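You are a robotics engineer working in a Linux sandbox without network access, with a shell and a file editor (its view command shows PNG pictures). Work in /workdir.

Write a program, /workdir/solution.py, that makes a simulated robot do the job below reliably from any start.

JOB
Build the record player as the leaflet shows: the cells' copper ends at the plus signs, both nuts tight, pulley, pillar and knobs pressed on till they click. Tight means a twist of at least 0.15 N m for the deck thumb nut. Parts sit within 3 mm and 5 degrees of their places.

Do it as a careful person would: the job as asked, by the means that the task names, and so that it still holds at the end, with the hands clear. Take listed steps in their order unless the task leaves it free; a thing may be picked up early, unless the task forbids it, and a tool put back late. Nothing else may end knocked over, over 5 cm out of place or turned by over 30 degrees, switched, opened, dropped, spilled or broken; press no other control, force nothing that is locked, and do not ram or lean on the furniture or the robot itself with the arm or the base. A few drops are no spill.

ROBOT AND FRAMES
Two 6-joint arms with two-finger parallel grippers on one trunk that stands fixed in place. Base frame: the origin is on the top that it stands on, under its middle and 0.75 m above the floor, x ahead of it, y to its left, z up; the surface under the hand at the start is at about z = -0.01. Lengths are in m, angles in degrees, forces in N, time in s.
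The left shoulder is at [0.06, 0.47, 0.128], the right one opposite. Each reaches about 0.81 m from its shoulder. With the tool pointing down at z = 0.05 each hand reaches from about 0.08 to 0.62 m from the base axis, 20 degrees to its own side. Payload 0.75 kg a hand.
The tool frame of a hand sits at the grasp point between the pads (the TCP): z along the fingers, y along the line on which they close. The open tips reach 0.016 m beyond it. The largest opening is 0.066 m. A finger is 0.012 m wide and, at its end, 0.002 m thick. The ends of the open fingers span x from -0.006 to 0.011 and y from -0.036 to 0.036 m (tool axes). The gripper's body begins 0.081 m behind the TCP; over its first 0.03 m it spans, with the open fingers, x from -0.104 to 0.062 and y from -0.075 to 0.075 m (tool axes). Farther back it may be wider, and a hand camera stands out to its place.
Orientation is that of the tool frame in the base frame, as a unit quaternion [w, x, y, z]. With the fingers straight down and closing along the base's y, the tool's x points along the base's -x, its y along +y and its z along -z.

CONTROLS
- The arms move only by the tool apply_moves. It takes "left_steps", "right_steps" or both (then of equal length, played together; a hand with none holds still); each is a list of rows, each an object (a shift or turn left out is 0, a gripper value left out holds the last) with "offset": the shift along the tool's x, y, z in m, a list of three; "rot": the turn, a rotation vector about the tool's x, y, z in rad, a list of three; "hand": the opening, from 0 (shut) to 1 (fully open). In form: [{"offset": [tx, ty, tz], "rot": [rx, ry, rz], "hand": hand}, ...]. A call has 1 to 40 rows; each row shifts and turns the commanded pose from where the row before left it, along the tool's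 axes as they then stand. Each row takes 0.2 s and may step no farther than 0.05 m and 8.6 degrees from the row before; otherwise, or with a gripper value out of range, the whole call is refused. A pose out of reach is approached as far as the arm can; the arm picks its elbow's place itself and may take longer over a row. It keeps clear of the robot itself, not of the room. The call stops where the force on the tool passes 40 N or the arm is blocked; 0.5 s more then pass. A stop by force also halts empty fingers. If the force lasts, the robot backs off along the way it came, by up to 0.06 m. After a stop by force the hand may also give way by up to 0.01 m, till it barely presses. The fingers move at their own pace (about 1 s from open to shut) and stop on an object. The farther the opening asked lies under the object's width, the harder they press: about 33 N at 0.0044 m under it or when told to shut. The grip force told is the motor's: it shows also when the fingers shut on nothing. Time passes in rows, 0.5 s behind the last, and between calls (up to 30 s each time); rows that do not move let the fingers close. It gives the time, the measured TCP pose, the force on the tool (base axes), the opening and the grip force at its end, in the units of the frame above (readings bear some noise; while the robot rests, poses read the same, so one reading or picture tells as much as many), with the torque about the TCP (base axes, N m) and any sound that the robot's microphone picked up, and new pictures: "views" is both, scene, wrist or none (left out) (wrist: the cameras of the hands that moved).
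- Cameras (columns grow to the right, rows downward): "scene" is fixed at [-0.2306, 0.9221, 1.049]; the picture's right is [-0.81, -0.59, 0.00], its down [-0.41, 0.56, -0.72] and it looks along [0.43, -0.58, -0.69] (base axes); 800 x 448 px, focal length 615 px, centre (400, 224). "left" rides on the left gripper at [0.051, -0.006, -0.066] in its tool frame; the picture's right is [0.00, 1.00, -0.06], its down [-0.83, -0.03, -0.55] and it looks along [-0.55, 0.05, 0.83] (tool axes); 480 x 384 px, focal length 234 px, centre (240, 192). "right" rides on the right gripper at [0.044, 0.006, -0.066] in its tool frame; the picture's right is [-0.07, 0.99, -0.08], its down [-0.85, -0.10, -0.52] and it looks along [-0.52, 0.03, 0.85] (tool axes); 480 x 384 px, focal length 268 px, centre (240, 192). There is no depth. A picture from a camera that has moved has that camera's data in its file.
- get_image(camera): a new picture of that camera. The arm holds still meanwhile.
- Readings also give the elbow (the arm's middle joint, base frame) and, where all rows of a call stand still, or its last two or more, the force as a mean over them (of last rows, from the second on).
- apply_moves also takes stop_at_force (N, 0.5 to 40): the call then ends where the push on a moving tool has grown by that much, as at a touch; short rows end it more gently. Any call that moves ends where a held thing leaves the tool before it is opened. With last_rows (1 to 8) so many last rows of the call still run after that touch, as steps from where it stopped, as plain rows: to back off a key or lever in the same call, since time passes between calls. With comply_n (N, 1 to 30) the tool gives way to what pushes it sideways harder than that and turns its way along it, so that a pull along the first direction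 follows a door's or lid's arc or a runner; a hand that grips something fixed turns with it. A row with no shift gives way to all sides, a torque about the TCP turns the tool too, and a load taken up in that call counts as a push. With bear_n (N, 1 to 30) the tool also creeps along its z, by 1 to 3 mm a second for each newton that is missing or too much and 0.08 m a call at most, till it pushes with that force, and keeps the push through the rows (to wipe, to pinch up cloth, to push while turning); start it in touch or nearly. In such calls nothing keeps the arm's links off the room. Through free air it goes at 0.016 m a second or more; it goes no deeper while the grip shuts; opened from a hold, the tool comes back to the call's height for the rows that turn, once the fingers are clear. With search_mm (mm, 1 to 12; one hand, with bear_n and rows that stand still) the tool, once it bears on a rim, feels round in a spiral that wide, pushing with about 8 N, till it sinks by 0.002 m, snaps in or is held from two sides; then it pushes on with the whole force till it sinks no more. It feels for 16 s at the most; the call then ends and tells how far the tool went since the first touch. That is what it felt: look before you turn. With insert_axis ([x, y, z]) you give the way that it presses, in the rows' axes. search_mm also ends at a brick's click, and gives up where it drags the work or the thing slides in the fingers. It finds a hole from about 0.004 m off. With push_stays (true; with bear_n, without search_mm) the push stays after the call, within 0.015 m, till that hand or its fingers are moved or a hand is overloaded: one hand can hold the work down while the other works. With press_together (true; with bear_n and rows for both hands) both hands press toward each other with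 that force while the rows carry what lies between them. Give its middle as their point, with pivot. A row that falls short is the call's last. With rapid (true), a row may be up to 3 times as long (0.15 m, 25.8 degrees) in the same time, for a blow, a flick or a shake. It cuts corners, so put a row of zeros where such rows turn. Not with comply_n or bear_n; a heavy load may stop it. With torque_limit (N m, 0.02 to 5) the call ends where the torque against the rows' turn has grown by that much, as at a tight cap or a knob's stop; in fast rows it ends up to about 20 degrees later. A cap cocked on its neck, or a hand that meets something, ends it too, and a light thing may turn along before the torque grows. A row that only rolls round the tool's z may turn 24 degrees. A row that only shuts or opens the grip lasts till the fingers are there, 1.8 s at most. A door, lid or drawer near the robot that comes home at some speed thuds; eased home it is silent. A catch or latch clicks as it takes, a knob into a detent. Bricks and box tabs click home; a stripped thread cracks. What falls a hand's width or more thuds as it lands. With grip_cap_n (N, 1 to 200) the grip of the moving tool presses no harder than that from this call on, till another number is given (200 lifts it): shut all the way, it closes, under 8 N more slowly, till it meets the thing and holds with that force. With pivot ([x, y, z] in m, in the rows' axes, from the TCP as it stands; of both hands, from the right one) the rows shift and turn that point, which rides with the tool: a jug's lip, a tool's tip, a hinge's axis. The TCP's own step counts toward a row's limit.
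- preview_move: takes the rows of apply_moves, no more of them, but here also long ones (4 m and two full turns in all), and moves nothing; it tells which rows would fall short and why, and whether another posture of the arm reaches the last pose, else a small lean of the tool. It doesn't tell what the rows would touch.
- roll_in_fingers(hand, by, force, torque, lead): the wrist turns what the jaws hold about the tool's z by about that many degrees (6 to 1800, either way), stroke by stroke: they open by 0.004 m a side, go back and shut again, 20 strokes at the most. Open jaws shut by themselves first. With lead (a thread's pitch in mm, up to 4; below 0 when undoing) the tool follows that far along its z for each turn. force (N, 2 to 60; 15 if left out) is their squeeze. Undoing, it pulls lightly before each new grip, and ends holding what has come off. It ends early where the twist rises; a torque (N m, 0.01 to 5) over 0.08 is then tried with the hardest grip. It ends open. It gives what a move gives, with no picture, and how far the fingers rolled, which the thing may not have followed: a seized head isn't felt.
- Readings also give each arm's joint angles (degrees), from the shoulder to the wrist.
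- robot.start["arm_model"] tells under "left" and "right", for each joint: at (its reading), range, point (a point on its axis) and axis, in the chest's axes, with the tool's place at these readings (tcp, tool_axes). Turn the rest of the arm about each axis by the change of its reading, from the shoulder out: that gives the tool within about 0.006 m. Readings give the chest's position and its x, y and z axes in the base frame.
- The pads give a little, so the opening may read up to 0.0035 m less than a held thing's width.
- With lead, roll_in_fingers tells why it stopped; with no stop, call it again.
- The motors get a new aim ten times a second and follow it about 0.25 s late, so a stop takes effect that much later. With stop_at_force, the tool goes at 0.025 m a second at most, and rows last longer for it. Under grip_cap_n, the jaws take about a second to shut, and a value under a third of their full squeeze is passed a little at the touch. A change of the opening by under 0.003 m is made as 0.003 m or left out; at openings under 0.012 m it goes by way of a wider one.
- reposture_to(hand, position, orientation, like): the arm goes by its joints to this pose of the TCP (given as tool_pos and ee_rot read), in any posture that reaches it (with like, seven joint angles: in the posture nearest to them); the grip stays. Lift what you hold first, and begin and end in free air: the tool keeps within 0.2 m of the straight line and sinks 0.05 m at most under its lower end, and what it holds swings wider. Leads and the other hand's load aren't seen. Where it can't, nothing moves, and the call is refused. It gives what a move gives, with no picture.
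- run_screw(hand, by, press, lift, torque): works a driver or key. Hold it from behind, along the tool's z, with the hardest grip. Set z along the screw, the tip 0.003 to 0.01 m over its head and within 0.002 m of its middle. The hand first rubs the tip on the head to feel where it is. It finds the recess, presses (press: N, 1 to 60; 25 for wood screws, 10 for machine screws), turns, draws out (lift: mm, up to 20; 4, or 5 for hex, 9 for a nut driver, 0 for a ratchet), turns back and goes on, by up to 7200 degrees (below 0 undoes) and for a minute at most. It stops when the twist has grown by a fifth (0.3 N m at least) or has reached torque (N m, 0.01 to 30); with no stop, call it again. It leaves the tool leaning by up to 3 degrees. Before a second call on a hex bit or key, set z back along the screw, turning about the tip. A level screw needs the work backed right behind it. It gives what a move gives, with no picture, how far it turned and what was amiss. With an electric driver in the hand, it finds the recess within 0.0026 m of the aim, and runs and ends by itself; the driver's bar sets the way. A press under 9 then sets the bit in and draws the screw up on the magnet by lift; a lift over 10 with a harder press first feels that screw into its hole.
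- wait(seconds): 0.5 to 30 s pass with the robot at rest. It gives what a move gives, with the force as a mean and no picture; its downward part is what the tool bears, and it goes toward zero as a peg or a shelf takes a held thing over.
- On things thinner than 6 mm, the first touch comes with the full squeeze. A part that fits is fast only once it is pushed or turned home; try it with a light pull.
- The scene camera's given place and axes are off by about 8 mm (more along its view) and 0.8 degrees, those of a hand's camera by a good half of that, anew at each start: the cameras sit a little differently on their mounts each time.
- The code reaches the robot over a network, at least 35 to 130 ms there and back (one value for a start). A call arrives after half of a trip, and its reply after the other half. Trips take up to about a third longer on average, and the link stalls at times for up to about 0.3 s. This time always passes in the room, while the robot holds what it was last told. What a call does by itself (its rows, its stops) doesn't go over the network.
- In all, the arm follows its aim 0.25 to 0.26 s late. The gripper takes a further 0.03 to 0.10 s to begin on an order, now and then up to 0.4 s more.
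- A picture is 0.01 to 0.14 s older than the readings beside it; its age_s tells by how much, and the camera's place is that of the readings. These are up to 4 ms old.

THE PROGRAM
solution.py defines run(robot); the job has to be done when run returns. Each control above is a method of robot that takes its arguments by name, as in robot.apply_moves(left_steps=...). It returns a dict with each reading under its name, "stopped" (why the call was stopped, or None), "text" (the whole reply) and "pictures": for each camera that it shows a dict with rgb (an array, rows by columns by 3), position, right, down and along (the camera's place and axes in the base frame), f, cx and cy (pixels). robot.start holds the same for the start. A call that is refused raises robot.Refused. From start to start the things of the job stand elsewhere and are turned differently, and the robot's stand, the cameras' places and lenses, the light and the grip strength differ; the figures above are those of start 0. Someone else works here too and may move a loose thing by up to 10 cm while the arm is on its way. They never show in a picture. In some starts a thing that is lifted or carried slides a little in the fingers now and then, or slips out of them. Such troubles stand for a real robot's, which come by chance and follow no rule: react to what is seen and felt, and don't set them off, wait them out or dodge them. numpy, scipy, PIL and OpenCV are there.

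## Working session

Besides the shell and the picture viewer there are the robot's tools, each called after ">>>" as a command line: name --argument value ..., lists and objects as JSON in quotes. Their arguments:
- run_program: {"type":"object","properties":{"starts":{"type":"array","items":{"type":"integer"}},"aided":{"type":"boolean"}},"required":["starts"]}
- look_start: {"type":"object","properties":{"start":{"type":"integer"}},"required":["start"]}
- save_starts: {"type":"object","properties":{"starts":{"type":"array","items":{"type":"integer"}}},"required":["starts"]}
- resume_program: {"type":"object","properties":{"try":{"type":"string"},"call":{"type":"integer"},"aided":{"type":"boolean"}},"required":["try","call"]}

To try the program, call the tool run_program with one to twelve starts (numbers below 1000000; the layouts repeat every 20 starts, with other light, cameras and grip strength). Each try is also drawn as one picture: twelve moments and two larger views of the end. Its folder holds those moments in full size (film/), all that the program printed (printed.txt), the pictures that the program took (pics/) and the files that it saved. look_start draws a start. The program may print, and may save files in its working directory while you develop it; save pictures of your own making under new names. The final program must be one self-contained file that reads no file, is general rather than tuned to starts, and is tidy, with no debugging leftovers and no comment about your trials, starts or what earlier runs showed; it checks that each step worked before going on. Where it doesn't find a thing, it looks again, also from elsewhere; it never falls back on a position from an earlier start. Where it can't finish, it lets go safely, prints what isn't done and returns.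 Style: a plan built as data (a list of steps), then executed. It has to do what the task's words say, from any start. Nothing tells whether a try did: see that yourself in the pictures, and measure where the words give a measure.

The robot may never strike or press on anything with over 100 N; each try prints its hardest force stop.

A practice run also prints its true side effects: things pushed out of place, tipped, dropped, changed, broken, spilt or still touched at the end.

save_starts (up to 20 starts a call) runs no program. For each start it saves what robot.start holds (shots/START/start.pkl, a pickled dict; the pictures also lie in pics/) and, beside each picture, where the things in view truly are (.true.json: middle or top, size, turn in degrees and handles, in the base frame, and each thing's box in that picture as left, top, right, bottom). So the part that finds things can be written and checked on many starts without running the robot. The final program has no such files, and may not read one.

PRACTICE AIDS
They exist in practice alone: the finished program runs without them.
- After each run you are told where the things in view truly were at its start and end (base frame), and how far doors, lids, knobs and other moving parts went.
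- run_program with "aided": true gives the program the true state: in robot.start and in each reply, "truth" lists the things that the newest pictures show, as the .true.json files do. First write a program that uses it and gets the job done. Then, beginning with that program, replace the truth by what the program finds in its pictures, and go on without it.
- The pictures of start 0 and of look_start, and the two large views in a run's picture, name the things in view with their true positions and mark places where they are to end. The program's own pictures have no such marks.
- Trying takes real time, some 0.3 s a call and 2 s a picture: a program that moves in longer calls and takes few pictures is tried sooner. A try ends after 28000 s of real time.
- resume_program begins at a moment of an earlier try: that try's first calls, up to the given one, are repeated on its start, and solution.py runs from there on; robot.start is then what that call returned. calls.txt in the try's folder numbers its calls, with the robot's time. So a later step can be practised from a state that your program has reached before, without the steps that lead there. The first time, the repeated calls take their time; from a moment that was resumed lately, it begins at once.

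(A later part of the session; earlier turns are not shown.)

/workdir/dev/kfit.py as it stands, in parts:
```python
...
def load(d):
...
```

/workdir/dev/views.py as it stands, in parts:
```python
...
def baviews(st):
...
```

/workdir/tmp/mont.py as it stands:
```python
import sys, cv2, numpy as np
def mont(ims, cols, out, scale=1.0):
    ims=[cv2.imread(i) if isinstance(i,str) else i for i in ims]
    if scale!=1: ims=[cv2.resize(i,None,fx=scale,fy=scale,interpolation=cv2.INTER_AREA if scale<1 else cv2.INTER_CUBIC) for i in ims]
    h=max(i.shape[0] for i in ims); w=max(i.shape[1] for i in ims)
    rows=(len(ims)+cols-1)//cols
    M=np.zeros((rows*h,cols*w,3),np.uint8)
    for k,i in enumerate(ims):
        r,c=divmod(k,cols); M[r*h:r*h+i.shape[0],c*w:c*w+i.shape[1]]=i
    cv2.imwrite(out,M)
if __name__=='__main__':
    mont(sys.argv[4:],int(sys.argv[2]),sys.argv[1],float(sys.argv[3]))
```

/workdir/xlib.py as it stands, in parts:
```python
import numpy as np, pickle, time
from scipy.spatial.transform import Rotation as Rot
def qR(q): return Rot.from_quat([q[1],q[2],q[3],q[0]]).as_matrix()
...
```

View /workdir/tmp/a.png

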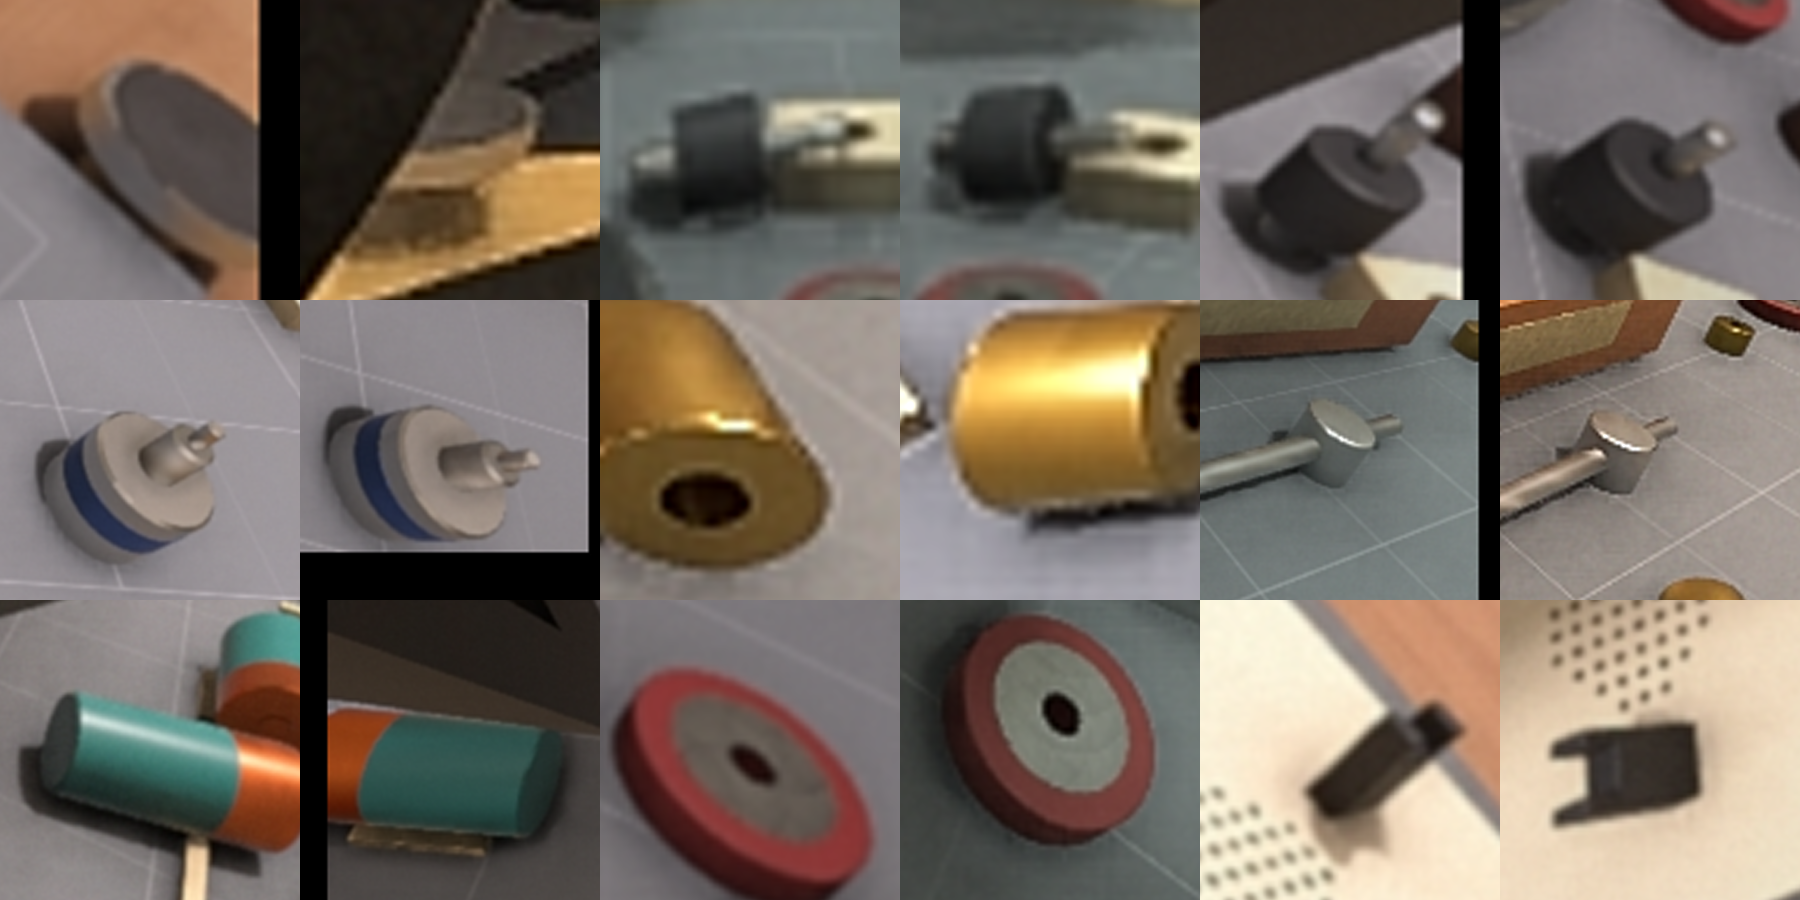

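```bash
cd /workdir; mkdir -p src; cat > src/00_head.py <<'E'
"""Build the record player kit with two soft arms and their hand cameras."""
import copy
import itertools
from dataclasses import dataclass, field

import cv2
import numpy as np
from scipy import ndimage
from scipy.spatial.transform import Rotation

MM = 0.001
DEG = np.pi / 180
EX, EY, EZ = np.eye(3)
HANDS = ("left", "right")


# ---------------------------------------------------------------------------
# Poses (4 x 4 matrices) and twists (shift, then rotation vector)
# ---------------------------------------------------------------------------

def norm(v):
    return np.linalg.norm(v, axis=-1)


def unit(v):
    v = np.asarray(v, float)
    return v / np.maximum(norm(v), 1e-12)[..., None]


def dot(a, b):
    return np.sum(a * b, axis=-1)


def angle(a, b):
    return np.arccos(np.clip(dot(unit(a), unit(b)), -1, 1))


def wrap(a):
    return (a + np.pi) % (2 * np.pi) - np.pi


def heading(v):
    return np.arctan2(v[1], v[0])


def turn(rotvec):
    return cv2.Rodrigues(np.array(rotvec, float))[0]


def rotvec(rotation):
    return Rotation.from_matrix(rotation).as_rotvec()


def swing(a, b):
    """The smallest rotation that takes direction a to direction b."""
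    axis = np.cross(a, b)
    if norm(axis) < 1e-9:
        axis = np.cross(a, EX if abs(unit(a)[0]) < 0.9 else EY)
    return turn(unit(axis) * angle(a, b))


def pose(place=(0, 0, 0), rotation=None):
    out = np.eye(4)
    out[:3, 3] = place
    if rotation is not None:
        out[:3, :3] = rotation
    return out


def inverse(frame):
    return pose(-frame[:3, 3] @ frame[:3, :3], frame[:3, :3].T)


def apply(frame, points):
    return np.asarray(points) @ frame[:3, :3].T + frame[:3, 3]


def shifted(frame, shift):
    return pose(frame[:3, 3] + shift, frame[:3, :3])


def turned(frame, rotation, about):
    return pose(about + rotation @ (frame[:3, 3] - about), rotation @ frame[:3, :3])


def from_twist(twist):
    return pose(twist[:3], turn(twist[3:6]))


def to_twist(frame):
    return np.r_[frame[:3, 3], rotvec(frame[:3, :3])]
E
cat > src/10_shape.py <<'E'
# ---------------------------------------------------------------------------
# Shapes: turned and box-like pieces, given in millimetres
# ---------------------------------------------------------------------------

class Shape:
    """A rigid body as edges (for fitting), skin points (for colour) and solids (for hiding and clearance)."""

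    def __init__(self, scale=1.0, spacing=2.0):
        self.unit = scale * MM
        self.spacing = spacing
        self.edges = np.zeros((0, 15))   # point, tangent, both faces' normals, rounding, convex, weight
        self.limbs = np.zeros((0, 9))    # point on the axis, axis, radius, slope, side
        self.skin = np.zeros((0, 7))     # point, normal, paint
        self.solids = []                 # frame, half sizes, round

    def _edge(self, points, tangent, first, second, rounding=0.0, convex=True, weight=1.0):
        columns = [np.broadcast_to(c, (len(points), 3))
                   for c in (points * self.unit, tangent, first, second, (rounding * self.unit, convex, weight))]
        self.edges = np.vstack([self.edges, np.hstack(columns)])

    def _skin(self, points, normal, paint):
        if paint:
            rows = np.c_[points * self.unit, np.broadcast_to(normal, points.shape),
                         np.full(len(points), list(PAINTS).index(paint))]
            self.skin = np.vstack([self.skin, rows])

    def _steps(self, length, least=1, coarser=1.0):
        count = max(least, int(length / (self.spacing * coarser) + 0.43))
        return (np.arange(count) + 0.5) / count

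    def _spokes(self, radius, axis, least=12, coarser=1.0):
        around = 2 * np.pi * self._steps(2 * np.pi * radius, least, coarser)
        return np.c_[np.cos(around), np.sin(around), 0 * around] @ swing(EZ, axis).T

    def solid(self, centre, half, rotation=None, is_round=False):
        self.solids.append((pose(np.array(centre) * self.unit, rotation), np.array(half) * self.unit, is_round))
        return self

    def line(self, start, end, first=EZ, second=EZ, **style):
        start, end = np.array(start, float), np.array(end, float)
        points = start + np.outer(self._steps(norm(end - start), 2), end - start)
        self._edge(points, unit(end - start), first, second, **style)
        return self

    def polygon(self, corners, **style):
        for start, end in zip(corners, np.roll(corners, -1, axis=0)):
            self.line(start, end, **style)
        return self

    def circle(self, centre, radius, normal=EZ, least=20, **style):
        spokes = self._spokes(radius, normal, least)
        self._edge(centre + radius * spokes, np.cross(normal, spokes), normal, normal, **style)
        return self

    def patch(self, centre, half, paint, coarser=2.0):
        grid = itertools.product(*((2 * self._steps(2 * h, 1, coarser) - 1) * h for h in half), [0])
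        self._skin(np.array(list(grid)) + centre, EZ, paint)
        return self

    def lathe(self, profile, at=(0, 0, 0), axis=EZ, rounding=0.0, filled=True):
        """A turned piece. Profile rows are radius, height and the next face's paint; the body is on their left."""
        at, axis = np.array(at, float), np.array(axis, float)
        corners = np.array([row[:2] for row in profile], float)
        runs = np.diff(corners, axis=0)
        normals = unit(np.c_[runs[:, 1], -runs[:, 0]])
        for (radius, height), before, after in zip(corners[1:-1], normals, normals[1:]):
            spokes = self._spokes(radius, axis)
            bend = before[0] * after[1] - before[1] * after[0]
            self._edge(at + radius * spokes + height * axis, np.cross(axis, spokes),
                       before[0] * spokes + before[1] * axis, after[0] * spokes + after[1] * axis,
                       rounding if bend > 0.9 and before[0] + after[0] > 0 else 0.0, bend > -0.01)
        for start, run, normal, row in zip(corners, runs, normals, profile):
            for radius, height in start + np.outer(self._steps(norm(run), 0, 2.0), run):
                spokes = self._spokes(radius, axis, 3, 2.0)
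                self._skin(at + radius * spokes + height * axis, normal[0] * spokes + normal[1] * axis, row[2])
            if run[1] < 1.2 or normal[0] < 0.3:
                continue
            for (radius, height), side in itertools.product(start + np.outer(self._steps(run[1]), run), (1, -1)):
                limb = np.r_[(at + height * axis) * self.unit, axis, radius * self.unit, run[0] / run[1], side]
                self.limbs = np.vstack([self.limbs, limb])
            slices = 1 + int(abs(run[0]) / 3) if filled else 0
            for radius, height in start + np.outer((np.arange(slices) + 0.5) / max(slices, 1), run):
                radius -= abs(run[0]) / slices / 2
                self.solid(at + height * axis, (radius, radius, run[1] / slices / 2), swing(EZ, axis), True)
        return self

    def block(self, low, high, paint=None, rounding=0.0, filled=True):
        low, high = np.array(low, float), np.array(high, float)
        centre, half, axes = (low + high) / 2, abs(high - low) / 2, np.eye(3)
        for i, a, b in itertools.product(range(3), (1, -1), (1, -1)):
            first, second = a * axes[i - 1], b * axes[i - 2]
            middle = centre + (first + second) * half
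            self.line(middle - axes[i] * half, middle + axes[i] * half, first, second, rounding=rounding)
        for i, side in itertools.product(range(3), (1, -1)):
            ticks = [[side] if j == i else 2 * self._steps(2 * half[j], 1, 2.0) - 1 for j in range(3)]
            self._skin(centre + np.array(list(itertools.product(*ticks))) * half, side * axes[i], paint)
        return self.solid(centre, half) if filled else self

    def tray(self, centre, half, wall, low, high, paint):
        """Four upright walls round an open rectangle."""
        (x, y), (a, b) = centre, half
        self.block((x - a, y - b, low), (x + a, y + b, high), filled=False)
        self.polygon([(x + i * (a - wall), y + j * (b - wall), high) for i, j in SQUARE])
        for side in (1, -1):
            for middle, size in (((x + side * (a - wall / 2), y), (wall / 2, b)),
                                 ((x, y + side * (b - wall / 2)), (a, wall / 2))):
                self.solid((*middle, (low + high) / 2), (*size, (high - low) / 2))
                self.patch((*middle, high), size, paint)
        return self

    def outline(self, eye):
        """Points, tangents and weights of the edges seen from the eye; edges that face away weigh nothing."""
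        point, tangent, first, second = (self.edges[:, i:i + 3] for i in (0, 3, 6, 9))
        rounding, convex, weight = self.edges[:, 12:].T
        ray = unit(eye - point)
        facing = np.c_[dot(first, ray), dot(second, ray)]
        crease = facing.min(1) > 0
        rim = (facing.max(1) > 0.05) & ~crease & (convex > 0)
        out = unit(np.cross(tangent, ray))
        out = np.where(crease[:, None], unit(first + second), out * np.sign(dot(out, first + second))[:, None])
        point = point + rounding[:, None] * (out - first - second)
        weight = weight * (rim + (facing.min(1) > 0.15) * np.where(rounding > 0, 0.3, 0.8))
        centre, axis = self.limbs[:, :3], self.limbs[:, 3:6]
        radius, slope, side = self.limbs[:, 6:].T
        height = dot(eye - centre, axis)
        across = eye - centre - height[:, None] * axis
        cosine = (radius + slope * height) / np.maximum(norm(across), 1e-9)
        sine = side * np.sqrt(np.clip(1 - cosine ** 2, 0, 1))
        spoke = np.clip(cosine, -1, 1)[:, None] * unit(across) + sine[:, None] * np.cross(axis, unit(across))
        limb_weight = (abs(cosine) < 0.95) * norm(across) / norm(eye - centre)
        return (np.vstack([point, centre + radius[:, None] * spoke]),
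                np.vstack([tangent, unit(axis + slope[:, None] * spoke)]), np.r_[weight, limb_weight])

    def hides(self, points, eye, grown=-0.35 * MM):
        """Which of the points lie behind this body, seen from the eye (all in its own frame)."""
        hidden = np.zeros(len(points), bool)
        for frame, half, is_round in self.solids:
            start = (points - frame[:3, 3]) @ frame[:3, :3]
            ray = (eye - frame[:3, 3]) @ frame[:3, :3] - start + 1e-12
            half = half + grown
            a, b = (-half - start) / ray, (half - start) / ray
            enter, leave = np.minimum(a, b).max(1), np.maximum(a, b).min(1)
            if is_round:
                square = dot(ray[:, :2], ray[:, :2])
                middle = -dot(start[:, :2], ray[:, :2]) / square
                chord = np.sqrt(np.maximum(middle ** 2 - (dot(start[:, :2], start[:, :2]) - half[0] ** 2) / square, 0))
                enter, leave = np.maximum(enter, middle - chord), np.minimum(leave, middle + chord)
            hidden |= np.maximum(enter, 0) < np.minimum(leave, 1)
        return hidden

    def distance(self, points):
        """Signed distance from points in this body's frame to its solids."""
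        nearest = np.full(points.shape[:-1], np.inf)
        for frame, half, is_round in self.solids:
            local = abs((points - frame[:3, 3]) @ frame[:3, :3])
            gap = np.stack([norm(local[..., :2]), local[..., 2]], -1) - half[1:] if is_round else local - half
            nearest = np.minimum(nearest, norm(np.maximum(gap, 0)) + np.minimum(gap.max(-1), 0))
        return nearest


SQUARE = ((1, 1), (-1, 1), (-1, -1), (1, -1))
E
cat > src/30_vision.py <<'E'
# ---------------------------------------------------------------------------
# Pictures, and fitting shapes to their edges
# ---------------------------------------------------------------------------

OPPONENT = np.array([[1 / 3, 1 / 3, 1 / 3], [0.8, -0.8, 0], [0.35, 0.35, -0.7]], np.float32)


class View:
    """One picture with its camera's pose; `free` marks the pixels that the robot itself does not cover."""

    def __init__(self, rgb, focal, centre, camera_pose):
        self.rgb = np.ascontiguousarray(rgb, np.uint8)
        self.focal, self.centre, self.pose = focal, np.array(centre) - 0.5, camera_pose
        self.free = np.ones(self.rgb.shape[:2], np.uint8)
        self._slopes = None

    def seen_from(self, frame):
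        """The same picture with its camera's pose given in another frame."""
        self.slopes()
        other = copy.copy(self)
        other.pose = inverse(frame) @ self.pose
        return other

    def slopes(self):
        """Colour gradients along columns and rows, and the contrast that counts as a clear edge at each pixel."""
        if self._slopes is None:
            colour = cv2.GaussianBlur(self.rgb.astype(np.float32) @ OPPONENT.T, (0, 0), 0.7)
            clear = 1.2 + 0.02 * cv2.GaussianBlur(colour[..., 0], (0, 0), 2.0)
            self._slopes = cv2.Scharr(colour, -1, 1, 0) / 32, cv2.Scharr(colour, -1, 0, 1) / 32, clear
        return self._slopes

    def project(self, points):
        local = (points - self.pose[:3, 3]) @ self.pose[:3, :3]
        return local[..., :2] / np.maximum(local[..., 2:], 1e-4) * self.focal + self.centre

    def rays(self, pixels):
        flat = (np.asarray(pixels) - self.centre) / self.focal
        return unit(np.concatenate([flat, np.ones_like(flat[..., :1])], -1)) @ self.pose[:3, :3].T

    def shows(self, points):
        return lookup(self.free, self.project(points)) > 0


def lookup(image, pixels):
    """The image's values at the nearest pixels; zero outside it."""
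    column, row = np.moveaxis(np.rint(np.clip(pixels, -1, 9999)).astype(np.int32), -1, 0)
    height, width = image.shape[:2]
    inside = (column >= 0) & (column < width) & (row >= 0) & (row < height)
    values = image[np.where(inside, row, 0), np.where(inside, column, 0)]
    return values * inside.reshape(inside.shape + (1,) * (image.ndim - 2))


def sample(image, pixels):
    return cv2.remap(image, pixels.astype(np.float32), None, cv2.INTER_CUBIC, borderMode=cv2.BORDER_REPLICATE)


def visible_outline(view, shape, where, others=()):
    """The edge points of a placed shape that the view can show: index, point, image normal and weight."""
    eye = apply(inverse(where), view.pose[:3, 3])
    points, tangents, weight = shape.outline(eye)
    index = np.flatnonzero((weight > 0) & view.shows(apply(where, points)))
    index = index[~shape.hides(points[index], eye)]
    for other, place in others:
        into = inverse(place) @ where
        index = index[~other.hides(apply(into, points[index]), apply(into, eye), 0.3 * MM)]
    points = points[index]
    step = view.project(apply(where, points + 1e-5 * tangents[index])) - view.project(apply(where, points))
    return index, points, unit(np.c_[step[:, 1], -step[:, 0]]), weight[index]


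def find_edges(view, pixels, normals, reach):
    """Along each normal, the offset of the likeliest edge and how clear it is (0 to 1)."""
    offsets = np.arange(-int(2 * reach) - 1, int(2 * reach) + 2) / 2
    line = pixels[:, None] + offsets[:, None] * normals[:, None]
    side = np.c_[-normals[:, 1], normals[:, 0]][:, None]
    by_column, by_row, clear = view.slopes()
    by_column, by_row = (sum(sample(g, line + k * side) for k in (-1.2, 0, 1.2)) / 3 for g in (by_column, by_row))
    nx, ny = normals[:, None, :1], normals[:, None, 1:]
    across, along = norm(by_column * nx + by_row * ny), norm(by_row * nx - by_column * ny)
    strength = np.maximum(across - along, 0) / sample(clear, line)
    before, here, after = across[:, :-2], across[:, 1:-1], across[:, 2:]
    strength = (strength * lookup(view.free, line))[:, 1:-1] * (here >= before) * (here > after)
    found = offsets[1:-1] + 0.25 * (before - after) / np.minimum(before - 2 * here + after, -1e-6)
    appeal = strength / (strength + 2.5) * np.exp(-(offsets[1:-1] / reach) ** 2)
    best = np.arange(len(pixels)), appeal.argmax(1)
    return np.clip(found[best], -reach - 1, reach + 1), strength[best] ** 2 / (strength[best] ** 2 + 0.5)


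@dataclass
class Fit:
    pose: np.ndarray
    information: np.ndarray
    support: float      # share of the expected outline that the pictures confirm
    seen: float         # how many outline points were in view


def fit_shape(shape, views, start, trust, reaches=(5, 3, 2, 1.5), others=(), slack=0.0, expected=None):
    """Refine a shape's pose on image edges.

    `trust` is the information matrix of the expected pose, for twists in the shape's frame;
    `slack` is how far each camera may stand off its given place.
    """
    where = start
    expected = start if expected is None else expected
    for reach in reaches:
        terms = []
        for view in views:
            _, points, normals, weight = visible_outline(view, shape, where, others)
            if len(points) < 4:
                continue
            offset, clear = find_edges(view, view.project(apply(where, points)), normals, reach)
            into = inverse(view.pose) @ where
            local = apply(into, points)
            pull = np.c_[normals, -dot(normals, local[:, :2]) / local[:, 2]] * view.focal / local[:, 2:]
            pull = pull @ into[:3, :3]
            play = normals * slack * view.focal / local[:, 2:]
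            terms.append((np.c_[pull, np.cross(points, pull)], play, offset, clear, weight))
        if not terms:
            return Fit(where, np.zeros((6, 6)), 0.0, 0.0)
        offset, clear, weight = (np.concatenate([term[i] for term in terms]) for i in (2, 3, 4))
        jacobian = np.c_[np.vstack([term[0] for term in terms]), block_diag(*(term[1] for term in terms))]
        prior = block_diag(trust, np.eye(2 * len(terms)))
        drift = np.r_[to_twist(inverse(where) @ expected), np.zeros(2 * len(terms))]
        miss = offset
        for width in np.array([0.7, 0.45, 0.3, 0.3]) * reach:
            share = weight * clear / (1 + (miss / width) ** 2) ** 2 / (0.4 * reach) ** 2
            normal = jacobian.T @ (jacobian * share[:, None])
            step = np.linalg.solve(normal + prior, jacobian.T @ (share * offset) + prior @ drift)
            miss = offset - jacobian @ step
        where = where @ from_twist(step)
    support = np.sum(weight * clear * np.exp(-(miss / 0.9) ** 2)) / np.sum(weight)
    return Fit(where, normal[:6, :6], support, np.sum(weight))


def trusting(where, shift, spin, axes=None):
    """Information matrix for a pose known to within these shifts and spins, given along some axes."""
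    into = (np.eye(3) if axes is None else axes).T @ where[:3, :3]
    return block_diag(*(into.T @ np.diag(np.ones(3) / np.square(spread)) @ into for spread in (shift, spin)))
E
sed -i 's/^from scipy.spatial.transform/from scipy.linalg import block_diag\nfrom scipy.spatial.transform/' src/00_head.py
cat > dev/core.py <<'E'
import glob,sys,pickle,json,time,os
sys.path[:0]=['/workdir/tmp']
from mont import mont
PAINTS=dict.fromkeys('wood grey black cream steel brass red teal copper blue brown pine dark'.split())
for f in sorted(glob.glob('/workdir/src/*.py')): exec(compile(open(f).read(),f,'exec'),globals())
np.set_printoptions(precision=2,suppress=True,linewidth=200)
def truth(st):
    seen={}
    for c in ['scene','left','right']:
        for t in json.load(open(f'/workdir/shots/{st%20}/pics/000_{c}.true.json'))['things']: seen[(t['name'],tuple(t['centre']))]=t
    return list(seen.values())
def overlay(view,items,size=None,k=2,flip=True,pad=1.25,others=()):
    pts=[]
    for sh,T in items:
        i,p,n,w=visible_outline(view,sh,T,others); pts.append(view.project(apply(T,p)))
    H,W=view.rgb.shape[:2]
    if size and len(pts[0]):
        lo,hi=pts[0].min(0),pts[0].max(0); c=(lo+hi)/2; k=size/((hi-lo).max()*pad+6); out=(size,size)
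    elif size: c=np.array([W-1,H-1])/2; k=size/W; out=(size,size)
    else: c=np.array([W-1,H-1])/2; out=(int(W*k),int(H*k))
    s=-k if flip else k; o=(np.array(out)-1)/2-s*c
    src=view.rgb[...,::-1].copy(); src[...,0]=np.where(view.free>0,src[...,0],src[...,0]//2+60)
    im=cv2.warpAffine(src,np.array([[s,0,o[0]],[0,s,o[1]]]),out,flags=cv2.INTER_CUBIC)
    for P,col in zip(pts,itertools.cycle([(0,255,0),(255,0,255),(255,255,0),(0,128,255)])):
        for u in P*s+o: cv2.circle(im,tuple((u*16).astype(int)),14,col,-1,cv2.LINE_AA,4)
    return im
E
cat > dev/measure.py <<'E'
import sys; sys.path.insert(0,'/workdir/dev')
import views as vw
from core import *
def getviews(st):
    f=f'/workdir/tmp/bav{st}.pkl'
    if not os.path.exists(f): pickle.dump(vw.baviews(st),open(f,'wb'))
    out=[]
    for v in pickle.load(open(f,'rb')):
        w=View(v['rgb'],v['f'],(240,192),pose(v['p'],v['R'])); w.free=v['mask']; w.hand=v['h']; out.append(w)
    return out
def shapefit(build,P,obs,fixed=(),reaches=(5,4,3,2,2,1.5,1.5),tr=(2*MM,.5*DEG),sig=1.5):
    """obs: list of [view,pose,scale]; per-observation pose is loosely tied to its initial value"""
    keys=[k for k in P if k not in fixed]; P=dict(P); P0=dict(P); init=[o[1].copy() for o in obs]
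    for reach in reaches:
        S={s:[build(P,s)]+[build({**P,k:P[k]+1e-5},s) for k in keys] for s in {o[2] for o in obs}}
        A=np.eye(len(keys))/sig**2; b=np.array([P0[k]-P[k] for k in keys])/sig**2; sup=[]
        for o,T0 in zip(obs,init):
            v,T,s=o; sh=S[s][0]; I=trusting(T,*tr)
            f=fit_shape(sh,[v],T,I,(reach,),expected=T0); T=o[1]=f.pose; sup.append(f.support)
            i,p,n,w=visible_outline(v,sh,T)
            if len(i)<10: continue
            u=v.project(apply(T,p)); off,cl=find_edges(v,u,n,reach); eye=apply(inverse(T),v.pose[:3,3])
            J=np.array([dot(v.project(apply(T,x.outline(eye)[0][i]))-u,n)/1e-5 for x in S[s][1:]]).T
            K=np.array([dot(v.project(apply(T@from_twist(e*1e-6),p))-u,n)/1e-6 for e in np.eye(6)]).T
            W=w*cl/(1+(off/(.5*reach))**2)**2/(.4*reach)**2; d=to_twist(inverse(T)@T0)
            KK=np.linalg.inv(K.T@(K*W[:,None])+I); JK=J.T@(K*W[:,None])
            A+=J.T@(J*W[:,None])-JK@KK@JK.T; b+=J.T@(W*off)-JK@KK@(K.T@(W*off)+I@d)
            v._slopes=None if len(obs)>60 else v._slopes
        x=np.linalg.solve(A,b)
        for k,d in zip(keys,x): P[k]+=d*1.3
    sd=np.sqrt(np.diag(np.linalg.inv(A)))
    print('support %.2f'%np.mean(sup),' '.join(f'{k}={P[k]:.2f}'+('?' if e>.15 else '') for k,e in zip(keys,sd)))
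    return P
def near(obs,n,pt=(0,0,0)):
    obs=[o for o in obs if o[0].shows(apply(o[1],np.array([pt])))[0]]
    return sorted(obs,key=lambda o:norm(o[0].pose[:3,3]-apply(o[1],pt)))[:n]
SC={9:.951,13:.9835,16:.979}
E
cat > dev/m_case.py <<'E'
from measure import *
from types import SimpleNamespace as NS
def case(P,s):
    p=NS(**P); sh=Shape(s,5.0)
    sh.tray((0,0),(p.a,p.b),p.wall,p.z0,p.top,'wood')
    sh.polygon([(i*(p.a-p.wall),j*(p.b-p.wall),p.fl) for i,j in SQUARE])
    sh.spacing=3
    for k in(1,-1):
        sh.tray((p.hx,k*p.hy),(p.ha,p.hb),p.hw,p.fl,p.ht,'black')
        sh.polygon([(p.px+i*p.ph,k*p.hy+j*p.ph,p.pz) for i,j in SQUARE])
        sh.polygon([(p.mx+i*p.ph,k*p.hy+j*p.ph,p.pz) for i,j in SQUARE])
        sh.block((k*p.bx,-k*p.by,p.fl),(k*(p.a-p.wall),-k*(p.b-p.wall),p.bt),'pine')
        sh.lathe([(p.sr,p.bt,'steel'),(p.sr,p.st,'steel'),(0,p.st,None)],(k*p.sx,-k*p.sy,0),rounding=1)
    for x,y,r,ri,t in((p.ox,p.oy,p.orr,p.ori,p.ot),(p.kx,p.ky,p.kr,p.kri,p.kt)):
        sh.lathe([(r+5,p.fl,None),(r,p.fl,'black'),(r,t,'black'),(ri,t,'black'),(ri,p.fl,None),(0,p.fl,None)],(x,y,0),filled=False)
    return sh
PC=dict(a=140,b=100,wall=8,z0=3,top=47,fl=8,hx=-57,hy=36,ha=29.5,hb=17.5,hw=3,ht=20,px=-16,ph=9,pz=8,mx=-100,bx=112,by=73,bt=47,sr=3,st=63,sx=122,sy=83,ox=62,oy=65,orr=18.5,ori=15.5,ot=18,kx=70,ky=-20,kr=18.5,kri=15.5,kt=14)
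def deck(P,s):
    p=NS(**P); sh=Shape(s,6.0)
    sh.block((-p.a,-p.b,-p.t),(p.a,p.b,0),'cream'); sh.spacing=2
    for x,y,r in((p.sx,-p.sy,p.sr),(-p.sx,p.sy,p.sr),(p.ox,p.oy,p.orr),(p.px,p.py,p.pr)): sh.circle((x,y,0),r)
    sh.lathe([(p.br+3,0,None),(p.br,0,'steel'),(p.br,p.bh,'steel'),(0,p.bh,None)],(p.bx,p.by,0),rounding=p.bq)
    for x,y,c,ch,r,h in((p.ix,p.iy,p.ic,p.ich,p.ir,p.ih),(p.k1,p.ky,p.kc,p.kch,p.kr,p.kh),(p.k2,p.ky,p.kc,p.kch,p.kr,p.kh)):
        sh.lathe([(c+3,0,None),(c,0,'steel'),(c,ch,'steel'),(r,ch,'steel'),(r,h,'steel'),(0,h,None)],(x,y,0),rounding=.5)
    sh.block((p.rx-p.ra,p.ry-p.rb,0),(p.rx+p.ra,p.ry+p.rb,p.rh),'black')
    for k in(1,-1): sh.block((p.rx+k*p.rg,p.ry-p.rb,p.rh),(p.rx+k*p.ra,p.ry+p.rb,p.rt),'black')
    return sh
PD=dict(a=140,b=100,t=4,sx=122,sy=83,sr=3.75,ox=62,oy=65,orr=6.2,px=108,py=54,pr=5.2,bx=-37,by=8,br=11,bh=14,bq=1,ix=37,iy=65,ic=6,ich=3,ir=2.5,ih=14,k1=35,k2=75,ky=-80,kc=6,kch=2,kr=3,kh=12,rx=108,ry=-16,ra=8,rb=4,rh=22,rg=5,rt=30)
if __name__=='__main__':
  ims=[]
  for name,B,P,dz,fx in(('record player case',case,PC,0,('a',)),('deck plate',deck,PD,.004,('a',))):
    obs=[]
    for st in(13,16):
        V=getviews(st); t=[t for t in truth(st) if t['name']==name][0]
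        T=pose(np.r_[t['centre'][:2],t['foot_top_z'][0]+dz],turn(EZ*t['yaw']*DEG)); sh=B(P,SC[st])
        V=sorted(V,key=lambda v:-len(visible_outline(v,sh,T)[0])/norm(v.pose[:3,3]-T[:3,3]))[:20 if B is case else 12]
        f=fit_shape(sh,V,T,trusting(T,.01,.05),(12,9,6,4,3),slack=.001); print(st,to_twist(inverse(T)@f.pose)*1000,f.support)
        obs+=[[v,f.pose,SC[st]] for v in V]
    P=shapefit(B,P,obs,fx,(5,4,3,3,2,2,2,1.5,1.5,1.5))
    ims+=[overlay(o[0],[(B(P,o[2]),o[1])]) for o in(obs[0],obs[len(obs)//2])]
  mont(ims,2,'/workdir/tmp/a.png')
E
cd dev; time python3 m_case.py
```

```text
13 [-2.23 -3.9  -0.51 17.52  3.75  4.31] 0.4402335835960653
16 [-2.52  2.51  1.54 14.77  6.33  0.35] 0.4375284716729901
support 0.76 b=99.93 wall=7.95 z0=3.47? top=44.87? fl=9.66? hx=-58.36 hy=35.99 ha=28.03 hb=16.42 hw=0.17 ht=21.96? px=-17.97 ph=8.96 pz=9.52? mx=-102.16 bx=112.21 by=72.29 bt=44.74? sr=2.07 st=62.59? sx=121.76 sy=81.97 ox=61.51 oy=64.61 orr=16.99 ori=16.60 ot=19.67? kx=70.07 ky=-19.88 kr=17.39 kri=14.40 kt=16.83?
13 [ 4.1  -3.14  0.97 -3.71 -1.   -2.54] 0.489264163744998
16 [-2.   -2.01  2.05  1.    4.85  8.47] 0.5733915881636894
support 0.73 b=100.10 t=0.13 sx=122.00? sy=83.00? sr=3.75? ox=62.00? oy=65.00? orr=6.20? px=108.00? py=54.00? pr=5.20? bx=-34.81 by=5.28 br=11.46 bh=15.64? bq=1.71? ix=37.46 iy=65.93 ic=6.46 ich=2.13? ir=2.86 ih=15.09? k1=35.93 k2=75.87 ky=-80.11 kc=6.46 kch=0.71? kr=2.86 kh=12.32? rx=107.82 ry=-12.28 ra=7.55 rb=3.59 rh=21.10 rg=4.48 rt=28.77
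real	0m44.058s
user	1m7.121s
sys	0m0.647s
```

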